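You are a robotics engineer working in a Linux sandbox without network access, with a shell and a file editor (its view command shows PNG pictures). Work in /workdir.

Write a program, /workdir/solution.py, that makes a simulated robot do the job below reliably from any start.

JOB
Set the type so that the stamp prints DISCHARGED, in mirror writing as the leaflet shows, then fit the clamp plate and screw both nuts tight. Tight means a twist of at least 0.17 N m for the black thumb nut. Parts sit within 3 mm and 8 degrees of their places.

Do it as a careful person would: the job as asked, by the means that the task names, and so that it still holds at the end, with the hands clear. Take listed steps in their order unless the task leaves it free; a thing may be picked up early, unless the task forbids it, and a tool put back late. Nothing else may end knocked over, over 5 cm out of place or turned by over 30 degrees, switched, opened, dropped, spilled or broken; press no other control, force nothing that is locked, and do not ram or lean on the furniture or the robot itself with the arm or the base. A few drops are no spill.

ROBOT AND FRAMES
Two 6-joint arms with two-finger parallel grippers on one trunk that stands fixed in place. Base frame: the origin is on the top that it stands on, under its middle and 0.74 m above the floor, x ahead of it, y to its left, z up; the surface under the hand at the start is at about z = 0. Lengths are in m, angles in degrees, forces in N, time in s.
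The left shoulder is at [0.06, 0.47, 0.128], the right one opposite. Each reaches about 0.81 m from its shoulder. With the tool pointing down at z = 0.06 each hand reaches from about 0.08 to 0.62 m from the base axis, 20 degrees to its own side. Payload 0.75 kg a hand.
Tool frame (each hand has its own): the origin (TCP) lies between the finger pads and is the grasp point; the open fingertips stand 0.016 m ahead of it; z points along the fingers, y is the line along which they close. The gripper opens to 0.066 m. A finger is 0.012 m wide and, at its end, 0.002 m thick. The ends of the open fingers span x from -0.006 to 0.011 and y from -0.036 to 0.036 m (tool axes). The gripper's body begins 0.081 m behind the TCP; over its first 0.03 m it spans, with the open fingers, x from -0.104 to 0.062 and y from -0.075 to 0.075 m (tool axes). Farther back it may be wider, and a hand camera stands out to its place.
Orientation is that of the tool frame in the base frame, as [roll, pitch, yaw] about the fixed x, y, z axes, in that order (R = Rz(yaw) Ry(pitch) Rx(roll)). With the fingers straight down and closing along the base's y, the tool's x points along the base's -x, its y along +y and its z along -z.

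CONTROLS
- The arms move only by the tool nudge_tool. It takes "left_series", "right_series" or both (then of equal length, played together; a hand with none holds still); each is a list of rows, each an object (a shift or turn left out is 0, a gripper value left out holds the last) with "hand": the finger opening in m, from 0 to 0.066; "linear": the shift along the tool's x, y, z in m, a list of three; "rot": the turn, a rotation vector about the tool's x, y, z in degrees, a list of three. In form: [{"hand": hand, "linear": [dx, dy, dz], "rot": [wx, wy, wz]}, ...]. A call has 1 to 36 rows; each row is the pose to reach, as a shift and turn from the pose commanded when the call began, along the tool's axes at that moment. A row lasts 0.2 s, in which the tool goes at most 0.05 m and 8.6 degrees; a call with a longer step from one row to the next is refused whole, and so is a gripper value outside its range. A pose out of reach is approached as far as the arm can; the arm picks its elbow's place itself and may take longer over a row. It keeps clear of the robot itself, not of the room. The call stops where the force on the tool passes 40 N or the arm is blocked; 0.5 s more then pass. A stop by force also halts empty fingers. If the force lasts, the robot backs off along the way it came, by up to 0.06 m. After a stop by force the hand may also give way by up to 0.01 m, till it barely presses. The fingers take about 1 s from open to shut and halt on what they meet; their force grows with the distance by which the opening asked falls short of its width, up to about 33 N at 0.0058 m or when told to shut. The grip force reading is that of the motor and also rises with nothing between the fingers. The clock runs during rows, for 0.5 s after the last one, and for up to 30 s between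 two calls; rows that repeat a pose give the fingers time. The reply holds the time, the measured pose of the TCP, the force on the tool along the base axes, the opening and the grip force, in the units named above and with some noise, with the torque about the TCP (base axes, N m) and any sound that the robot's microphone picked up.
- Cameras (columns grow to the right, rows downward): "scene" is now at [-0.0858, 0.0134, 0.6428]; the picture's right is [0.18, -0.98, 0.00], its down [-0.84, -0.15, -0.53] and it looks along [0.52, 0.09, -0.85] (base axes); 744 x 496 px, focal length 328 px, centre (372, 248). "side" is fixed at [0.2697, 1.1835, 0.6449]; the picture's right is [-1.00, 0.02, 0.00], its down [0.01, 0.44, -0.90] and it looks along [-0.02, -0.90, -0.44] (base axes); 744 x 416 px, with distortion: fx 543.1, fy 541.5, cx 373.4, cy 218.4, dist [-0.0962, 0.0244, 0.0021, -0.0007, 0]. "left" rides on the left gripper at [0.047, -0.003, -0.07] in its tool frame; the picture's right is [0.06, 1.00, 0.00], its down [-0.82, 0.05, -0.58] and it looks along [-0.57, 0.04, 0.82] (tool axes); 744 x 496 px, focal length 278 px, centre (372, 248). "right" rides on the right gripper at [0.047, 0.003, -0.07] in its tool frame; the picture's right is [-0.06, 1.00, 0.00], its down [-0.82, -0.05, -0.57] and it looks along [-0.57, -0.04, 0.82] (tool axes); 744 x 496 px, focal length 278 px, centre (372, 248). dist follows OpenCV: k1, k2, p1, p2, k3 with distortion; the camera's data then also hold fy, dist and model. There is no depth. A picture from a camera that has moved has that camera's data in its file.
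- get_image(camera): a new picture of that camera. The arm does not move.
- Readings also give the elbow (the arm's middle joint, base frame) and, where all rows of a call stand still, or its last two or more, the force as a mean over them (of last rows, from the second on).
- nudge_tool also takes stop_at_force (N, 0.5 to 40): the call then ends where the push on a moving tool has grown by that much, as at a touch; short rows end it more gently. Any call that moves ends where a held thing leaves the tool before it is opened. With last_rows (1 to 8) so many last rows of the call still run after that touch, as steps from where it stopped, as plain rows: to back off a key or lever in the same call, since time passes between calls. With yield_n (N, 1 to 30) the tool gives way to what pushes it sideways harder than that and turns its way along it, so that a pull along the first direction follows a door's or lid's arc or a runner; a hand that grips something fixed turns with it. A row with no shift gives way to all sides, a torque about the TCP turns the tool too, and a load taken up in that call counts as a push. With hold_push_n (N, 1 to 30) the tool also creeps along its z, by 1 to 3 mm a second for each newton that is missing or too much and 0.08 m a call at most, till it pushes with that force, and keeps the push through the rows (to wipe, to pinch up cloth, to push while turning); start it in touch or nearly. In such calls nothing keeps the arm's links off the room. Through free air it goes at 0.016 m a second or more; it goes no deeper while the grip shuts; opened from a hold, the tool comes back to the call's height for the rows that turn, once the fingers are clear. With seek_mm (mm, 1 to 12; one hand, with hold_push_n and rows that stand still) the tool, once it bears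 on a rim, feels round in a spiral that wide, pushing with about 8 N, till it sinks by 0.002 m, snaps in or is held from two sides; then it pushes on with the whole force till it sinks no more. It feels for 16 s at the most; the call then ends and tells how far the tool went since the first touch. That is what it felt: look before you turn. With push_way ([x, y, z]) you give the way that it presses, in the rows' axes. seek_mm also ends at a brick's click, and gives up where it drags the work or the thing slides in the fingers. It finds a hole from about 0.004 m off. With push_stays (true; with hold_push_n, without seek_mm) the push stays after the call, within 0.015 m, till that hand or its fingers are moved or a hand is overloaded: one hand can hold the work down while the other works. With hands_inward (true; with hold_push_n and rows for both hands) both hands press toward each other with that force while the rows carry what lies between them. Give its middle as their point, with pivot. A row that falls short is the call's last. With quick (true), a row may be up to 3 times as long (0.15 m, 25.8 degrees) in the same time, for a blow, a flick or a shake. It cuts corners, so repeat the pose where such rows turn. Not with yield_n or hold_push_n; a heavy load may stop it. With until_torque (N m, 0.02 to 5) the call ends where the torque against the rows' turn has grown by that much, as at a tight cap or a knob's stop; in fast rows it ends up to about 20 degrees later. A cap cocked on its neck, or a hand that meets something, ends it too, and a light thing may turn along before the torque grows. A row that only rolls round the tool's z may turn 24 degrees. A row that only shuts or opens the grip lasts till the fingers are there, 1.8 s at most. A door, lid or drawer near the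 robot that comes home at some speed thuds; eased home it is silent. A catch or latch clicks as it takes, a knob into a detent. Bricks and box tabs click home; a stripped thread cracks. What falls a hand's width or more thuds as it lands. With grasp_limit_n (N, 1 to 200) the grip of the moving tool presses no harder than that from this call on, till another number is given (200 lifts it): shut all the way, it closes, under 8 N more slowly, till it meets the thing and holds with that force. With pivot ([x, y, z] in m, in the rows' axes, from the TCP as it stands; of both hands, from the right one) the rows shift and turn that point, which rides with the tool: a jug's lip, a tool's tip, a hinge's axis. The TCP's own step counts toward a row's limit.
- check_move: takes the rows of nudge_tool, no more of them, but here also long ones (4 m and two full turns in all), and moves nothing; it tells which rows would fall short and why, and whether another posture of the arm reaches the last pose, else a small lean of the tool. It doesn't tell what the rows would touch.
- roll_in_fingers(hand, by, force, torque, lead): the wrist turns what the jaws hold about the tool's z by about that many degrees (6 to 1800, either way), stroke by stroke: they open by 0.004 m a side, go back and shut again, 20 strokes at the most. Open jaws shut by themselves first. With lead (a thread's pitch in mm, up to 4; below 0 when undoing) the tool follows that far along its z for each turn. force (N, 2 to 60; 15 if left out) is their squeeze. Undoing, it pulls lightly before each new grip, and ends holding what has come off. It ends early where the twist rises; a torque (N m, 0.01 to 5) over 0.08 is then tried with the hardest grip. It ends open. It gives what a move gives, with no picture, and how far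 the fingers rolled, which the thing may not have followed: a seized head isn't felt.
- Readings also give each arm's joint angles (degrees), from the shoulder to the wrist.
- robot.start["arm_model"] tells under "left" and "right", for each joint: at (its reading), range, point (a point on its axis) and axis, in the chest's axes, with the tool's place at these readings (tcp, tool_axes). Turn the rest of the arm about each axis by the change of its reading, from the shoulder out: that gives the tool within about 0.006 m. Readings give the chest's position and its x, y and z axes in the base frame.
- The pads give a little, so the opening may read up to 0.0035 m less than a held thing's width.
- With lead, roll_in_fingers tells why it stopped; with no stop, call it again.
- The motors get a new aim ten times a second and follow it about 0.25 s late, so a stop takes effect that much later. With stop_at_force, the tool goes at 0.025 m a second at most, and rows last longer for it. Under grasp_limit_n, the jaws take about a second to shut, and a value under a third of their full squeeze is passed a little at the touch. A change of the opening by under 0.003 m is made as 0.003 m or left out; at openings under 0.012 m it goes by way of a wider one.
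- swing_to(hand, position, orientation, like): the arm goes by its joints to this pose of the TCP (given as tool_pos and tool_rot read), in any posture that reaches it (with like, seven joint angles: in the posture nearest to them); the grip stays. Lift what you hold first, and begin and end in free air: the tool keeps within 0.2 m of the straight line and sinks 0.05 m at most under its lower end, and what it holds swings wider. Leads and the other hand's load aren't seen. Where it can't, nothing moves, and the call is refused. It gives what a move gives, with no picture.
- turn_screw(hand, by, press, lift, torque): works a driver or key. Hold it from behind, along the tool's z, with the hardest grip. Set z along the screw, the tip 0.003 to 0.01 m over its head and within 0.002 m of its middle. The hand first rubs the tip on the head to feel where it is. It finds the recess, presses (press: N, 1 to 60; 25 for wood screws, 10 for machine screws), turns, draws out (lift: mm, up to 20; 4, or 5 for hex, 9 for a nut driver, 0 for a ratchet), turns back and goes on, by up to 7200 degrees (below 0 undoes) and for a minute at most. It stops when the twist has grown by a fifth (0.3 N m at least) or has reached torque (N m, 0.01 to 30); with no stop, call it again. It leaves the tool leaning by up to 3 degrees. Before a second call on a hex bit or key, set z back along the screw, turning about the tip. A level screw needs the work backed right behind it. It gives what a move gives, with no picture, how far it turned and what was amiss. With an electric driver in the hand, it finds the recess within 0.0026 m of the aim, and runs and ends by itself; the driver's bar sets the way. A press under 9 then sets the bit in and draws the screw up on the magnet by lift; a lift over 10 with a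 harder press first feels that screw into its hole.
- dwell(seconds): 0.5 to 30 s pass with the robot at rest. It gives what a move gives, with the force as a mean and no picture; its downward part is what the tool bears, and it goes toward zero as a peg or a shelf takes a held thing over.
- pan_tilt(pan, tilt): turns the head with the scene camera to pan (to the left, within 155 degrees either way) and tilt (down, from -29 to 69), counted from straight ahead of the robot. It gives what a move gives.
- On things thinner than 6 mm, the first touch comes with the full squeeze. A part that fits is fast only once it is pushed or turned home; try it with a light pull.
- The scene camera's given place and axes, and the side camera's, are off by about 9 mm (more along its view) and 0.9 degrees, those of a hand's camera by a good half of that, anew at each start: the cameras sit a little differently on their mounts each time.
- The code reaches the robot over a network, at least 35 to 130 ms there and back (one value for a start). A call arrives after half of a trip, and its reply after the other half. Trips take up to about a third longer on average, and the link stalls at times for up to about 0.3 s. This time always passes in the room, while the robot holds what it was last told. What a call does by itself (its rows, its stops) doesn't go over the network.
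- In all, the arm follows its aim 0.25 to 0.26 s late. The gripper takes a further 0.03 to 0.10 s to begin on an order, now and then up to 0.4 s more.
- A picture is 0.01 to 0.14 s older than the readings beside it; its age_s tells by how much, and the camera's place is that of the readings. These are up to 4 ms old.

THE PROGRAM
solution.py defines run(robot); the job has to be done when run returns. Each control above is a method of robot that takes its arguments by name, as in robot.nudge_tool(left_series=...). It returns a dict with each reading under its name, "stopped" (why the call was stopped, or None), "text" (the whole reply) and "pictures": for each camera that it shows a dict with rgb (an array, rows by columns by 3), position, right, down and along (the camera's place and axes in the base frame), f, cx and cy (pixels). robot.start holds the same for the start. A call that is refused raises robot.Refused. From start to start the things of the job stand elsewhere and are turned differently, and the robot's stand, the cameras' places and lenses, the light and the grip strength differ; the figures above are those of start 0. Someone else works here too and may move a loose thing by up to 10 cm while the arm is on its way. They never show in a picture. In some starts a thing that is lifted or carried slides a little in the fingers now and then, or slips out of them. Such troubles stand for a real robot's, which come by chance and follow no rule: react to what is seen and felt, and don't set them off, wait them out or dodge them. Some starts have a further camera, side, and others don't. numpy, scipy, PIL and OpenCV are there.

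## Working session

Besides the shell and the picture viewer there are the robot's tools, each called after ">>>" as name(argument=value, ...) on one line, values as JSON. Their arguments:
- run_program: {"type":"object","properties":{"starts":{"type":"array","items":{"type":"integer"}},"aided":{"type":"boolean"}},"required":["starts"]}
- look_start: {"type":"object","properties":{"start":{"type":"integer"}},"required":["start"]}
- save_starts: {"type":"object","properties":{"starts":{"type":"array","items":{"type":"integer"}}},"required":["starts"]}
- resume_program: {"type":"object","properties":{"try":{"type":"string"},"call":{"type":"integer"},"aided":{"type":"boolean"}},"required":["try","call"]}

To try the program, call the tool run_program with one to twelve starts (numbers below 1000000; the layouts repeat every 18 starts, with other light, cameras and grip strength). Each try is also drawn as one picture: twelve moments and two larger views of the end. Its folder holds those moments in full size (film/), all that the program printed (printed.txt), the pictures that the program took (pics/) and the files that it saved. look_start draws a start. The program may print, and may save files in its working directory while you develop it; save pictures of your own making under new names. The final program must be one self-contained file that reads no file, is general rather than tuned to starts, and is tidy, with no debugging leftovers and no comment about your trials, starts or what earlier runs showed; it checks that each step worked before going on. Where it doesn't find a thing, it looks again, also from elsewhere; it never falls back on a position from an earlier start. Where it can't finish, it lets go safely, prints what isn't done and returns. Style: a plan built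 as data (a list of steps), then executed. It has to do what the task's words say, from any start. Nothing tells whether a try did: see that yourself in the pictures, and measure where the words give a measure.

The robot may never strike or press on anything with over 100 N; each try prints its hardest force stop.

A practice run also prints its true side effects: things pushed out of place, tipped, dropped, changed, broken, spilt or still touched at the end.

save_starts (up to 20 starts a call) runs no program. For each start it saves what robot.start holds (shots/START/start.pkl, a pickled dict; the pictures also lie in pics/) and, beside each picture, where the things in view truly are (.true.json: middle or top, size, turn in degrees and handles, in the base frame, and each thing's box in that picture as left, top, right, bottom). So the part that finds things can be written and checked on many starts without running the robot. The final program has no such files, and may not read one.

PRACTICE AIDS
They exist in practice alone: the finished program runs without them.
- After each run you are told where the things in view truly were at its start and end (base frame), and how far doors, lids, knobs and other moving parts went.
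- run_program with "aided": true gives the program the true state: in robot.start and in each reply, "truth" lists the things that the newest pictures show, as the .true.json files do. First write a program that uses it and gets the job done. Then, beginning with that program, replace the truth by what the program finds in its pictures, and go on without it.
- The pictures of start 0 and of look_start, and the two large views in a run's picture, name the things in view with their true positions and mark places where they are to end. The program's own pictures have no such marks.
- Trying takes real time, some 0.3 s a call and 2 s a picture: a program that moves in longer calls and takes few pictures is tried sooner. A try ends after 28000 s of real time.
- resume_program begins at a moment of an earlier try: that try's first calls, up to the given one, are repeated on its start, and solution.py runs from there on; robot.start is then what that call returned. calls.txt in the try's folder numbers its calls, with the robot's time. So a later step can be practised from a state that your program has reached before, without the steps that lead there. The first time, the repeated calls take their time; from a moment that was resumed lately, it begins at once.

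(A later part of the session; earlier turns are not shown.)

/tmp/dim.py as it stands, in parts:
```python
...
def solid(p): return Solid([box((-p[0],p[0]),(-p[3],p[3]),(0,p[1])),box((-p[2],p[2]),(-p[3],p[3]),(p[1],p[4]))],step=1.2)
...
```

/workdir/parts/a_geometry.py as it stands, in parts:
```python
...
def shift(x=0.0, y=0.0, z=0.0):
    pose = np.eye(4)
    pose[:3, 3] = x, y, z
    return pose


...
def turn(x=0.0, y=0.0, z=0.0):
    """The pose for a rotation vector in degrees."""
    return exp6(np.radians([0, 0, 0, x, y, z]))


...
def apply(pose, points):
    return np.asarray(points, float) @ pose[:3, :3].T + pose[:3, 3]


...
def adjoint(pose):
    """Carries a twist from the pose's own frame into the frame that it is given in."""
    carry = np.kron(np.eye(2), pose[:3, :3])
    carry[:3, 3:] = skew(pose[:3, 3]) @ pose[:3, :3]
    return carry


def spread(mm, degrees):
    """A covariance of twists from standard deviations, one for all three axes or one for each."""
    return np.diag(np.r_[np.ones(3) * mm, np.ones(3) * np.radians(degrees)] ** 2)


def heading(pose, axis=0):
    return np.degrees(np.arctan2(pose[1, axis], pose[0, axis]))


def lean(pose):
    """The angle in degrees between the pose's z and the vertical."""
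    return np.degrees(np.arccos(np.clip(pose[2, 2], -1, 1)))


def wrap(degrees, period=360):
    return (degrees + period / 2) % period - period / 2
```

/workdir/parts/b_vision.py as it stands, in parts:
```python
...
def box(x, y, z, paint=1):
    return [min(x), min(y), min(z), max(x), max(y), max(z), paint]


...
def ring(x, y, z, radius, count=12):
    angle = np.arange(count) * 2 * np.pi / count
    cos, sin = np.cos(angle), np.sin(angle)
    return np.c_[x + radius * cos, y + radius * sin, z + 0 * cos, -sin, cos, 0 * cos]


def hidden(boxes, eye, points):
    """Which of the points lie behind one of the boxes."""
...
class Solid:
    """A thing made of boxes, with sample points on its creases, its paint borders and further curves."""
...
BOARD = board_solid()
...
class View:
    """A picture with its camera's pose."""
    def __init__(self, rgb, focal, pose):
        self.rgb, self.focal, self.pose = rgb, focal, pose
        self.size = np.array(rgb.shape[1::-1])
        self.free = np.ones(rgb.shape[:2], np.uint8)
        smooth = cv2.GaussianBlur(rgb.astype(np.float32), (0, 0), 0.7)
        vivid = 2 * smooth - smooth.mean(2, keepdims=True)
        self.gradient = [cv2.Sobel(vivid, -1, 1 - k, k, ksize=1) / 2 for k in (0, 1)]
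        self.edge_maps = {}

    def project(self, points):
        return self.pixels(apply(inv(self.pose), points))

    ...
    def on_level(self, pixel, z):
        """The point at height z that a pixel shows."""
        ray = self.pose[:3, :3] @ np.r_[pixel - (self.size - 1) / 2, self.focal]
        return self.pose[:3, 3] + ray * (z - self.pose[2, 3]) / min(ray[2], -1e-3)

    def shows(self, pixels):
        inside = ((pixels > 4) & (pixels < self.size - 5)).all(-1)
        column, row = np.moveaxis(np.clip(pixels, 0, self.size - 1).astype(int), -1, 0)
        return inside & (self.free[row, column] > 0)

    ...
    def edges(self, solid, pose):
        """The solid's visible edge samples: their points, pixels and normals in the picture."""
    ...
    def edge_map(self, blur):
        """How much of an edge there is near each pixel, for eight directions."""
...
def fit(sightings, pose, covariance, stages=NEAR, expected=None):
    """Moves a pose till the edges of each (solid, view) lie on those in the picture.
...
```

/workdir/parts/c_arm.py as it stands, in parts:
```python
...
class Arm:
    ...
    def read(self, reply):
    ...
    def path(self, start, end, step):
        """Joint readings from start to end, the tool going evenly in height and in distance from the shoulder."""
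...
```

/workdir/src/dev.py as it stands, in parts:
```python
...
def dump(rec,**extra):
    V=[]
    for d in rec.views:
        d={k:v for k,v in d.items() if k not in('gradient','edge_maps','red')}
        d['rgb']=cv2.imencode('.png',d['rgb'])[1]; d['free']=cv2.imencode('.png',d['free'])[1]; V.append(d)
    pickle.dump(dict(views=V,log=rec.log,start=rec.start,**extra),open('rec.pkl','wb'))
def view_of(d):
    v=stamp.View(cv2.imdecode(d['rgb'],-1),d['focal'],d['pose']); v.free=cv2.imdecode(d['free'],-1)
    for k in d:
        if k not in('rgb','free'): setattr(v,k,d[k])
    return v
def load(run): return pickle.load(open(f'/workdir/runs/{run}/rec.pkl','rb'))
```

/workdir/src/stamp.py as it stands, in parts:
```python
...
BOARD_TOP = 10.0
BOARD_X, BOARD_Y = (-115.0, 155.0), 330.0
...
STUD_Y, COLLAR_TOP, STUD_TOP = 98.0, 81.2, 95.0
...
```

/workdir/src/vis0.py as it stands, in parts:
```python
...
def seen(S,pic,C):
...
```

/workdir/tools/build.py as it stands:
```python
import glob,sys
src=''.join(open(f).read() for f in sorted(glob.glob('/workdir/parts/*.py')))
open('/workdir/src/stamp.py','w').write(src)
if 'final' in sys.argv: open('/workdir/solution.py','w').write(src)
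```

View /workdir/v/a.png

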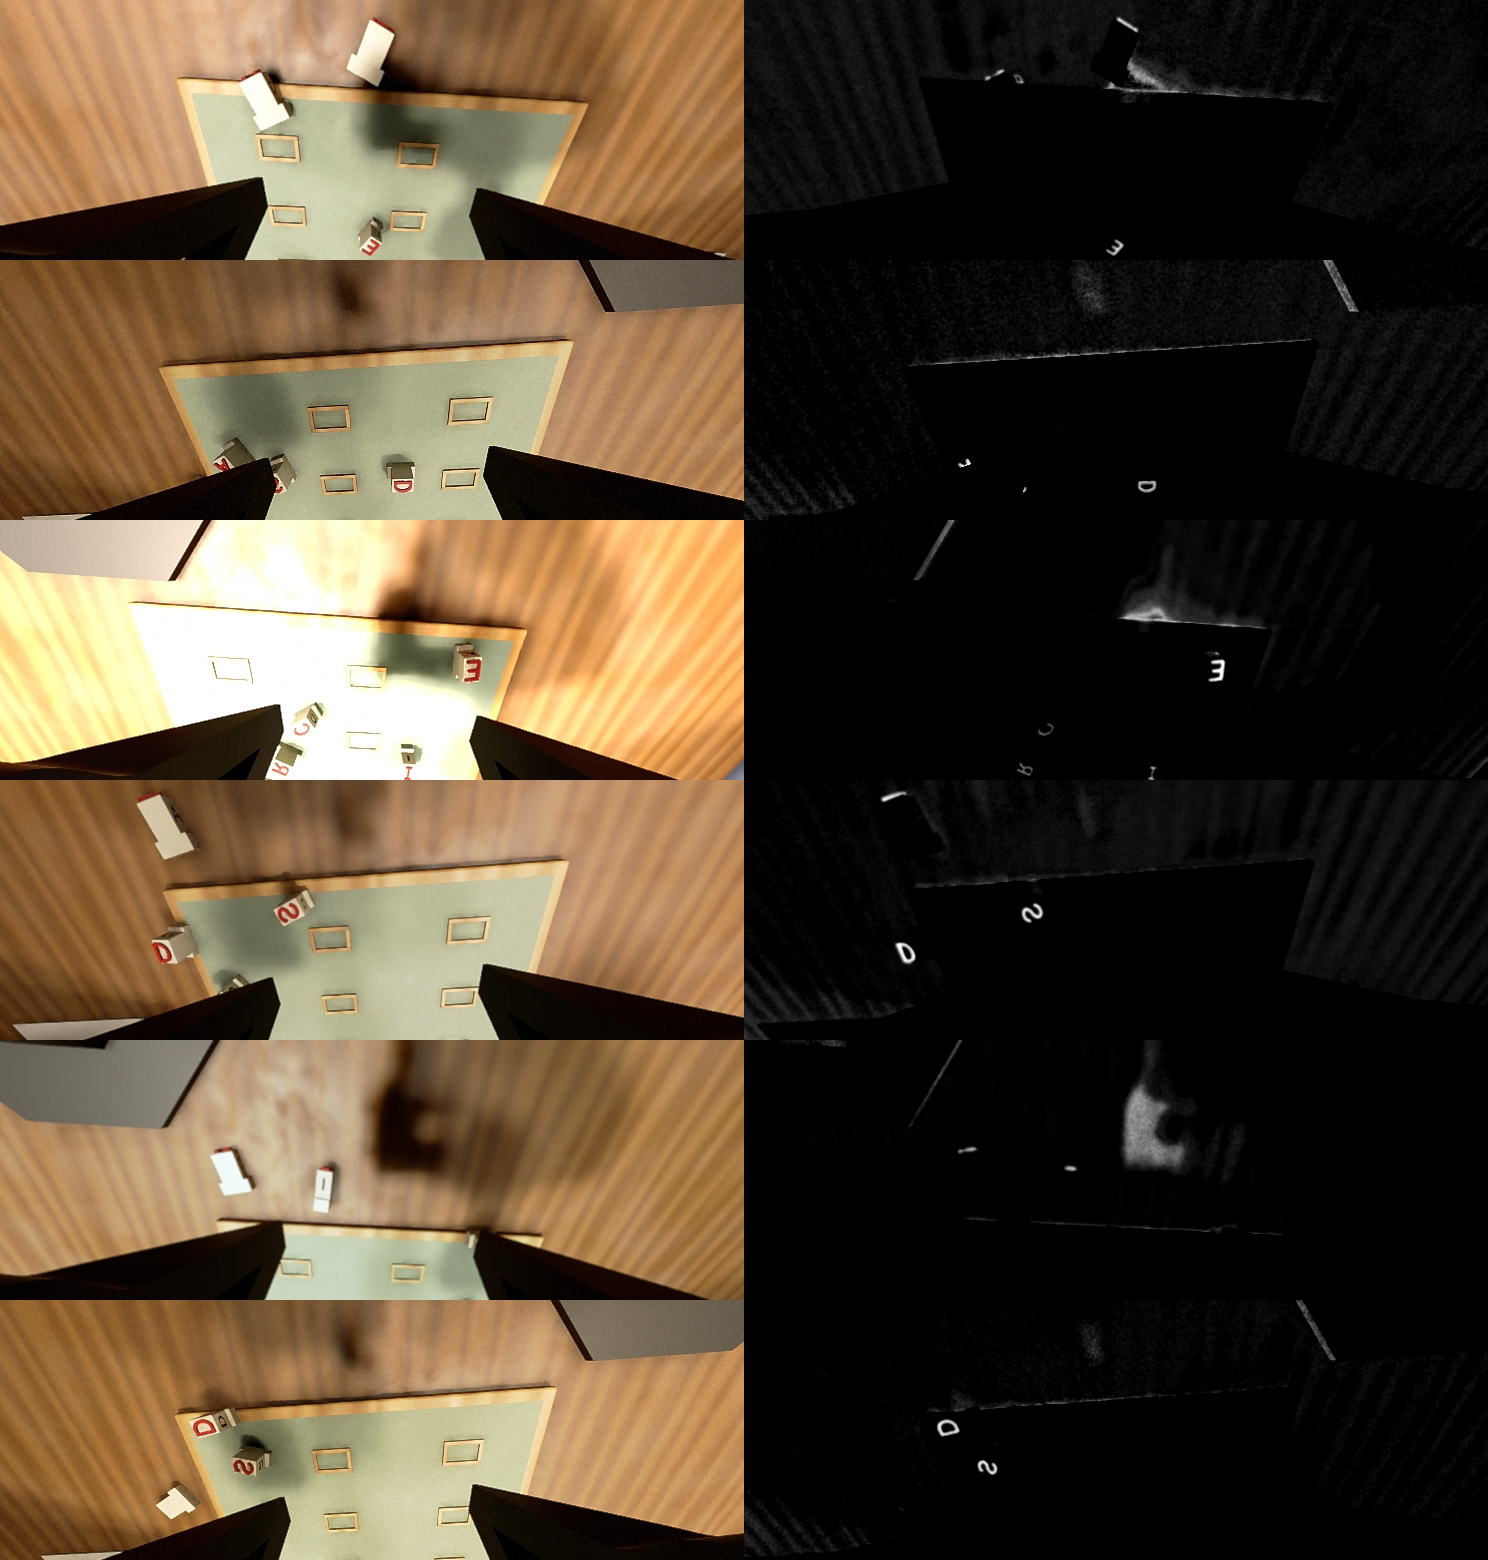

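```bash
cd /workdir; cat > parts/d_find.py <<'E'


# ---------------------------------------------------------------- finding the loose parts

def arc(u, v, wide, high, start, end):
    angles = np.radians(np.linspace(start, end, 18))
    return list(zip(u + wide * np.cos(angles), v + high * np.sin(angles)))


# The strokes of the raised letters as (y, x) in a slug's frame: its origin under the foot, x to the letter's top.
STROKES = {
    "A": [[(-3.6, -5.6), (0, 5.6), (3.6, -5.6)], [(-2.3, -2.2), (2.3, -2.2)]],
    "C": [arc(0, 0, 3.6, 5.6, 42, 318)],
    "D": [[(-3.6, -5.6), (-3.6, 5.6), *arc(-0.5, 0, 4.1, 5.6, 90, -90), (-3.6, -5.6)]],
    "E": [[(3.6, 5.6), (-3.6, 5.6), (-3.6, -5.6), (3.6, -5.6)], [(-3.6, 0), (2.2, 0)]],
    "G": [[*arc(0, 0, 3.6, 5.6, 42, 352), (0.5, -0.8)]],
    "H": [[(-3.6, -5.6), (-3.6, 5.6)], [(3.6, -5.6), (3.6, 5.6)], [(-3.6, 0), (3.6, 0)]],
    "I": [[(0, -5.6), (0, 5.6)], [(-2.2, 5.6), (2.2, 5.6)], [(-2.2, -5.6), (2.2, -5.6)]],
    "N": [[(-3.6, -5.6), (-3.6, 5.6), (3.6, -5.6), (3.6, 5.6)]],
    "R": [[(-3.6, -5.6), (-3.6, 5.6), *arc(0.4, 2.6, 3.2, 3, 90, -90), (-3.6, -0.4)], [(0, -0.4), (3.6, -5.6)]],
    "S": [[*arc(0, 2.8, 3.6, 2.8, 20, 270), *arc(0, -2.8, 3.6, 2.8, 90, -160)]],
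    "T": [[(-3.6, 5.6), (3.6, 5.6)], [(0, 5.6), (0, -5.6)]],
}
SYMMETRIC = "HINS"
LETTER_Z = 29.0

SLUG = Solid([box((-11, 11), (-5.5, 5.5), (0, 8)), box((-8, 8), (-5.5, 5.5), (8, 27.5))], step=1.5)
NUT = Solid([box((-12, 12), (-12, 12), (0, 12), 0)], [ring(0, 0, 12, 11.8, 40), ring(0, 0, 12, 3.2, 12)])
PLATE = Solid([box((s * 8.6, s * 19), (-68, 68), (0, 5)) for s in (1, -1)]
              + [box((-19, 19), (s * 68, s * 110), (0, 5)) for s in (1, -1)],
              [ring(0, s * STUD_Y, 5, 3.4) for s in (1, -1)])
SOLIDS = {"slug": SLUG, "nut": NUT, "plate": PLATE}
HOLDER_HULL = np.array(list(itertools.product((-19, 19), (-112, 112), (60, 80))))

# How a part can rest on level ground: its pose there, and the height of the outline that shows from above.
RESTS = [("slug", shift(z=5.5) @ turn(x=90) @ shift(z=-14), 11.0),
         ("slug", shift(z=10) @ turn(y=98.7) @ shift(z=-14), 18.0),
         ("nut", np.eye(4), 12.0)]


class Part:
    """A loose part where it was last seen."""

    def __init__(self, kind, pose, score, letter=None, certainty=0.0):
        self.kind, self.pose, self.score, self.letter, self.certainty = kind, pose, score, letter, certainty
        self.solid = SOLIDS[kind]

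    @property
    def middle(self):
        return apply(self.pose, (0, 0, self.solid.boxes[:, 5].max() / 2))

    @property
    def upright(self):
        return lean(self.pose) < 30


def on_board(x, y, margin=0.0):
    return BOARD_X[0] + margin < x < BOARD_X[1] - margin and abs(y) < BOARD_Y - margin


def can_rest(x, y, ground):
    """Whether a part's middle can be at this place with the board, or else the table, as its ground."""
    if ground:
        return on_board(x, y, -4)
    return not on_board(x, y, -2) and not (x > 175 and abs(y) < 190)


def redness(view):
    red, green, blue = np.moveaxis(cv2.GaussianBlur(view.rgb.astype(np.float32), (0, 0), 0.5), 2, 0)
    return np.maximum((red - green - 1.5 * abs(green - blue)) / (red + 25), 0)


def top_view(views, x, y, z, scale):
    """The level z within the ranges x and y as seen from straight above, pieced together from the nearest views."""
    size = np.round(scale * np.r_[np.ptp(x), np.ptp(y)]).astype(int)
    xs, ys = ((np.arange(n) - (n - 1) / 2) / scale for n in size)
    xs, ys = np.float32(np.mean(x) + xs), np.float32(np.mean(y) - ys)
    to_board = np.array([[1 / scale, 0, xs[0]], [0, -1 / scale, ys[0]], [0, 0, z], [0, 0, 1]])
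    total, weights = np.zeros((size[1], size[0], 4), np.float32), np.zeros(size[::-1], np.float32)
    for view in views:
        if view.layers is None:
            view.layers = np.dstack([view.rgb.astype(np.float32), redness(view)])
        usable = np.pad(view.free[1:-1, 1:-1], 1)
        if z < 60:
            cv2.fillConvexPoly(usable, cv2.convexHull(view.project(HOLDER_HULL).astype(np.int32)), 0)
        lens = np.c_[view.focal * np.eye(3, 2), np.r_[(view.size - 1) / 2, 1]]
        warp = lens @ inv(view.pose)[:3] @ to_board
        layers, weight = (cv2.warpPerspective(a, warp, size, flags=cv2.INTER_LINEAR | cv2.WARP_INVERSE_MAP)
                          for a in (view.layers, np.minimum(cv2.distanceTransform(usable, cv2.DIST_L2, 3), 12)))
        eye = np.float32(view.pose[:3, 3])
        nearness = 4e4 / ((xs - eye[0]) ** 2 + (ys[:, None] - eye[1]) ** 2 + (eye[2] - np.float32(z)) ** 2)
        ahead = warp[2, 0] * np.arange(size[0]) + warp[2, 1] * np.arange(size[1])[:, None] + warp[2, 2] > 0
        weight *= weight * nearness ** 4 * ahead
        total += layers * weight[..., None]
        weights += weight
    total /= weights[..., None] + 1e-9
    top = View(total[..., :3], 1e4 * scale, shift(np.mean(x), np.mean(y), z + 1e4) @ turn(x=180))
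    top.free = cv2.erode(np.uint8(weights > 0.01), np.ones((5, 5)))
    top.layers = total
    return top


def summits(values, radius, least, count):
    """The pixels of the highest local maxima."""
    rows, columns = np.nonzero((values >= cv2.dilate(values, np.ones((2 * radius + 1,) * 2))) & (values > least))
    return np.c_[columns, rows][np.argsort(-values[rows, columns])[:count]]


def letter_template(letter, yaw):
    """A letter from above on 40 x 40 pixels of half a millimetre, with zero mean and unit norm."""
    canvas = np.zeros((160, 160), np.float32)
    for stroke in STROKES[letter]:
        points = np.array(stroke)[:, ::-1] @ turn(z=yaw)[:2, :2].T * (8, -8) + 79.5
        cv2.polylines(canvas, [np.round(points * 16).astype(np.int32)], False, 1, 17, shift=4)
    canvas = cv2.GaussianBlur(canvas, (0, 0), 4).reshape(40, 4, 40, 4).mean((1, 3)).ravel()
    return (canvas - canvas.mean()) / norm(canvas - canvas.mean())


READINGS = [(letter, yaw) for letter in STROKES for yaw in range(0, 180 if letter in SYMMETRIC else 360, 6)]
TEMPLATES = np.array([letter_template(*reading) for reading in READINGS])


def read_letter(views, x, y, z):
    """The letter near this point: the slug's pose, the letter, how well it fits and its lead over other readings."""
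    top = top_view(views, (x - 14, x + 14), (y - 14, y + 14), z, 2)
    windows = np.lib.stride_tricks.sliding_window_view(top.layers[..., 3], (40, 40)).reshape(-1, 1600)
    windows = windows - windows.mean(1, keepdims=True)
    matches = windows @ TEMPLATES.T / np.sqrt((windows ** 2).sum(1, keepdims=True) + 0.1)
    window, best = np.unravel_index(matches.argmax(), matches.shape)
    letter, yaw = READINGS[best]
    rivals = [k for k, (other, turned) in enumerate(READINGS)
              if other != letter or abs(wrap(turned - yaw, 180 if letter in SYMMETRIC else 360)) > 40]
    pose = shift(x + (window % 17 - 8) / 2, y - (window // 17 - 8) / 2, z - LETTER_Z) @ turn(z=yaw)
    return pose, letter, matches.max(), matches.max() - matches[:, rivals].max()


def best_views(views, point, count=3):
    """The nearest views that show the surroundings of a point."""
    around = point + np.array([(0, 0, 0), (10, 0, 0), (-10, 0, 0), (0, 10, 0), (0, -10, 0)])
    showing = [view for view in views if view.shows(view.project(around)).sum() >= 4
               and not hidden(BOARD.boxes, view.pose[:3, 3], around[:1])[0]]
    return sorted(showing, key=lambda view: norm(view.pose[:3, 3] - point))[:count]


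def fit_resting(part, views, mm=2.0, degrees=6.0, stages=((5, 2), (3, 1), (3, 0.6))):
    """Refines the pose of a part that rests on something level."""
    carry = adjoint(inv(part.pose) @ shift(*part.middle))
    covariance = carry @ spread((mm, mm, 0.5), (0.7, 0.7, degrees)) @ carry.T
    sightings = [(part.solid, view) for view in best_views(views, part.middle)]
    part.pose, part.score, _ = fit(sightings, part.pose, covariance, stages)
    return part


def upright_slug(views, x, y, ground):
    pose, letter, match, lead = read_letter(views, x, y, ground + LETTER_Z)
    if match < 0.6:
        return None
    slug = fit_resting(Part("slug", pose, 0, letter, lead), views, 0.7, 3, ((3, 1), (3, 0.6)))
    slug.match = match
    return slug


def outline_matches(top, solid, rest, yaws):
    """For each pixel of a top view: how well a solid's outline fits there at best, and at which yaw."""
    maps = np.pad(top.edge_map(1.3), ((0, 0), (25, 25), (25, 25)))
    (width, height), middle = top.size, top.pose[:2, 3]
    best, turned = np.full((height, width), -1, np.float32), np.zeros((height, width), np.float32)
    blank = View(np.zeros((51, 51, 3)), top.focal, top.pose)
    for yaw in yaws:
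        _, pixels, normals = blank.edges(solid, shift(*middle) @ turn(z=yaw) @ rest)
        directions = np.round(np.arctan2(normals[:, 1], normals[:, 0]) / np.pi * 8).astype(int) % 8
        total = np.zeros_like(best)
        for direction, (u, v) in zip(directions, np.round(pixels).astype(int)):
            total += maps[direction, v:v + height, u:u + width]
        total /= len(pixels)
        turned[total > best] = yaw
        best = np.maximum(best, total)
    return best, turned


def red_tip(slug, views):
    """How much redder a lying slug is at its letter's end than at its foot."""
    ends = [apply(slug.pose, list(itertools.product(range(-6, 7), (-4, -2, 0, 2, 4), (z, z + 1)))) for z in (28.5, -2)]
    differences = [0.0]
    for view in best_views(views, slug.middle, 6):
        pixels = [np.clip(view.project(end) + 0.5, 0, view.size - 1).astype(int) for end in ends]
        letter, foot = (np.percentile(view.layers[p[:, 1], p[:, 0], 3], 85) for p in pixels)
        differences.append(letter - foot)
    return max(differences) + min(differences)


def find_parts(views, x=(-220, 260), y=(-450, 450)):
    """All slugs and nuts that the views show on the board and the table within these ranges."""
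    found = []
    for ground in (BOARD_TOP, 0):
        top = top_view(views, x, y, ground + LETTER_Z, 1)
        strokes = cv2.morphologyEx(top.layers[..., 3], cv2.MORPH_TOPHAT, np.ones((6, 6)))
        for pixel in summits(cv2.GaussianBlur(strokes, (0, 0), 4.5), 7, 0.012, 60):
            place = top.on_level(pixel, ground + LETTER_Z)[:2]
            if can_rest(*place, ground):
                found.append(upright_slug(views, *place, ground))
        for kind, rest, height in RESTS:
            top = top_view(views, x, y, ground + height, 1)
            yaws = range(0, 360, 10) if kind == "slug" else [0]
            matches, turned = outline_matches(top, SOLIDS[kind], rest, yaws)
            places = [(top.on_level(pixel, ground + height)[:2], turned[pixel[1], pixel[0]])
                      for pixel in summits(matches, 6, 0.1, 400)]
            for place, yaw in [p for p in places if can_rest(*p[0], ground)][:25]:
                for flip in (0, 180) if kind == "slug" else (0,):
                    part = fit_resting(Part(kind, shift(*place, ground) @ turn(z=yaw + flip) @ rest, 0), views)
                    part.red = red_tip(part, views)
                    found.append(part)
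    return [part for part in found if part]
E
python - <<'E'
s=open('/workdir/parts/b_vision.py').read()
s=s.replace("        self.edge_maps = {}\n","        self.edge_maps, self.layers = {}, None\n")
open('/workdir/parts/b_vision.py','w').write(s)
s=open('/workdir/src/dev.py').read().replace("'edge_maps','red')","'edge_maps','layers')")
s+='''
def truths(R):
    out={}
    for th in [d['truth'] for d in R['views']]+[R['scene']['truth']]:
        for t in th or []:
            if 'slug' in t['name'] or 'nut' in t['name']:
                p=np.array(t['centre'])*1e3-R['H']; n=t['name'].split()[1].upper() if 'slug' in t['name'] else 'nut'
                if abs(p[1])<500: out[n,round(p[0]/8),round(p[1]/8)]=(n,p,t['yaw']+90,t['tilt'])
    L=[]
    for o in out.values():
        if all(np.linalg.norm(o[1]-l[1])>5 for l in L): L.append(o)
    return L
'''
open('/workdir/src/dev.py','w').write(s)
E
python tools/build.py
cat > /tmp/ev.py <<'E'
import sys; sys.path[:0]=['tools','src']
from dev import *; from stamp import *; from plot import grid
for run in sys.argv[1:]:
    R=load(run); V=[view_of(d) for d in R['views']]; t=time.time(); F=find_parts(V); print(run,len(F),round(time.time()-t,1)); TR=truths(R)
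    def ds(f): return (f'{f.letter}:{f.score:.2f}/{f.match:.2f}/{f.certainty:.2f}' if f.letter else f'{f.kind[0]}{lean(f.pose):.0f}:{f.score:.2f}/{f.red:.2f}')
    up=[]
    for n,p,yaw,tilt in TR:
        near=sorted([f for f in F if norm((f.middle-p)[:2])<16],key=lambda f:-f.score)
        if n!='nut' and not tilt:
            g=[f for f in near if f.letter]; o=[f for f in near if not f.letter]
            up.append(f"{n}>"+(ds(g[0])+f"({norm((g[0].middle-p)[:2]):.0f},{abs(wrap(heading(g[0].pose)-yaw,180 if n in SYMMETRIC else 360)):.0f})" if g else 'NONE')+(f" o{o[0].score:.2f}" if o else ''))
        else: print('  ',n,tilt,[ds(f)+f'({norm(f.middle-p):.0f})' for f in near[:4]])
    print('  ',' '.join(up))
    far=sorted([f for f in F if all(norm((f.middle-t[1])[:2])>=16 for t in TR)],key=lambda f:-f.score)
    print('   false',[(ds(f),f.middle.round().astype(int).tolist()) for f in far[:3]+[f for f in far if f.letter][:2]])
E
export OMP_NUM_THREADS=1; python /tmp/ev.py 012_start1 012_start8 > /tmp/o1 & python /tmp/ev.py 012_start10 012_start11 > /tmp/o2; wait; cat /tmp/o1 /tmp/o2
```

```text
012_start1 229 7.5
   I 99 ['s99:0.60/0.35(1)', 's99:0.44/-0.31(1)', 's90:0.31/0.27(5)', 's90:0.24/-0.18(5)']
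   C 90 ['s90:0.62/0.27(1)', 's90:0.46/-0.28(1)', 's99:0.30/0.27(4)', 'n0:0.26/0.28(6)']
   A 90 ['s90:0.70/0.04(1)', 's90:0.35/-0.04(1)', 'n0:0.31/0.00(12)', 's99:0.20/0.00(8)']
   nut 0 ['n0:0.61/0.00(0)', 's90:0.19/0.00(5)', 's90:0.15/0.00(7)', 's90:0.15/0.00(5)']
   nut 0 ['n0:0.61/0.00(1)']
   D>D:0.65/0.95/0.10(0,1) S>S:0.59/0.95/0.11(1,1) H>H:0.57/0.92/0.10(0,1) o0.19 R>R:0.53/0.92/0.16(1,0) G>G:0.64/0.93/0.08(0,0) E>E:0.59/0.91/0.14(1,0) o0.29 D>D:0.52/0.95/0.10(1,0) o0.30 T>T:0.61/0.95/0.09(0,0) N>N:0.65/0.94/0.09(0,1) o0.30
   false [('s90:0.47/0.00', [-53, -182, 15]), ('s90:0.46/0.00', [44, -236, 16]), ('s90:0.45/0.00', [-53, -237, 15]), ('I:0.13/0.63/0.01', [-61, -422, 14]), ('T:0.10/0.61/0.01', [28, -340, 14])]
012_start8 244 7.8
   D 99 ['s98:0.57/0.47(1)', 's99:0.37/-0.05(4)', 's99:0.33/0.00(14)', 'n0:0.30/0.12(7)']
   I 90 ['s90:0.71/0.40(1)', 's90:0.42/-0.39(1)', 's99:0.24/0.38(5)', 's99:0.22/-0.35(5)']
   C 90 ['s90:0.62/0.49(1)', 's90:0.39/-0.49(1)', 'T:0.11/0.63/0.02(16)']
   nut 0 ['n0:0.68/0.00(0)', 'n0:0.22/0.01(8)']
   nut 0 ['n0:0.60/-0.00(0)']
   S>S:0.71/0.96/0.12(0,1) H>H:0.59/0.94/0.10(0,0) A>A:0.71/0.97/0.16(1,0) o0.30 R>R:0.61/0.96/0.17(1,0) G>G:0.65/0.96/0.11(0,1) E>E:0.60/0.94/0.16(0,1) o0.25 D>D:0.70/0.97/0.12(0,0) o0.29 T>T:0.69/0.96/0.10(0,0) N>N:0.60/0.97/0.10(0,2) o0.30
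   false [('s90:0.46/0.00', [-53, -182, 15]), ('s90:0.46/0.00', [44, -236, 15]), ('s90:0.46/0.00', [44, -237, 15]), ('I:0.18/0.69/0.05', [23, 340, 14]), ('I:0.17/0.62/0.05', [256, 196, 14])]
012_start10 255 8.6
   A 90 ['s90:0.59/0.57(1)', 's90:0.35/-0.57(1)', 's99:0.18/0.57(7)', 's99:0.17/-0.48(6)']
   nut 0 ['n0:0.63/-0.01(0)']
   nut 0 ['n0:0.61/0.00(1)', 's90:0.15/0.00(5)', 's90:0.15/-0.00(5)']
   D>D:0.61/0.97/0.12(1,1) I>I:0.58/0.95/0.10(1,0) S>S:0.65/0.95/0.10(0,1) C>C:0.58/0.92/0.11(0,1) o0.25 H>H:0.61/0.95/0.11(1,1) o0.28 R>R:0.52/0.92/0.16(0,0) o0.27 G>G:0.63/0.96/0.10(0,1) E>E:0.63/0.95/0.17(1,0) o0.32 D>D:0.63/0.97/0.12(1,1) T>T:0.59/0.92/0.11(1,0) N>N:0.60/0.95/0.10(0,2) o0.26
   false [('s90:0.49/0.00', [-53, -182, 15]), ('s90:0.47/0.00', [-53, -182, 15]), ('s90:0.46/0.00', [44, 182, 15]), ('A:0.34/0.68/0.00', [20, -19, 24]), ('A:0.16/0.63/0.03', [27, 65, 24])]
012_start11 242 7.8
   D 90 ['s90:0.66/0.51(1)', 's90:0.41/-0.53(1)', 's99:0.23/0.51(4)', 's99:0.22/-0.49(5)']
   E 90 ['s90:0.65/0.28(1)', 's90:0.31/-0.28(1)', 's90:0.28/0.00(11)', 's99:0.24/0.35(5)']
   nut 0 ['n0:0.64/-0.01(0)', 's90:0.21/0.00(4)', 's90:0.19/0.00(4)']
   nut 0 ['n0:0.65/0.00(1)', 's90:0.25/-0.00(4)', 's90:0.22/0.00(3)']
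   I>I:0.62/0.94/0.08(1,0) S>S:0.59/0.96/0.12(0,0) o0.36 C>C:0.64/0.95/0.12(0,0) o0.23 H>H:0.61/0.96/0.10(0,1) o0.27 A>A:0.60/0.96/0.15(1,0) o0.25 R>R:0.56/0.95/0.21(1,1) o0.30 G>G:0.58/0.96/0.10(0,1) D>D:0.61/0.96/0.12(0,0) o0.41 T>T:0.65/0.97/0.11(0,0) N>N:0.59/0.95/0.10(0,1) o0.26
   false [('s90:0.53/0.00', [-53, 292, 16]), ('s90:0.53/0.00', [-53, 292, 16]), ('s90:0.49/0.00', [-53, 237, 15]), ('I:0.23/0.72/0.02', [19, 2, 24]), ('T:0.11/0.68/0.00', [123, -341, 14])]
```

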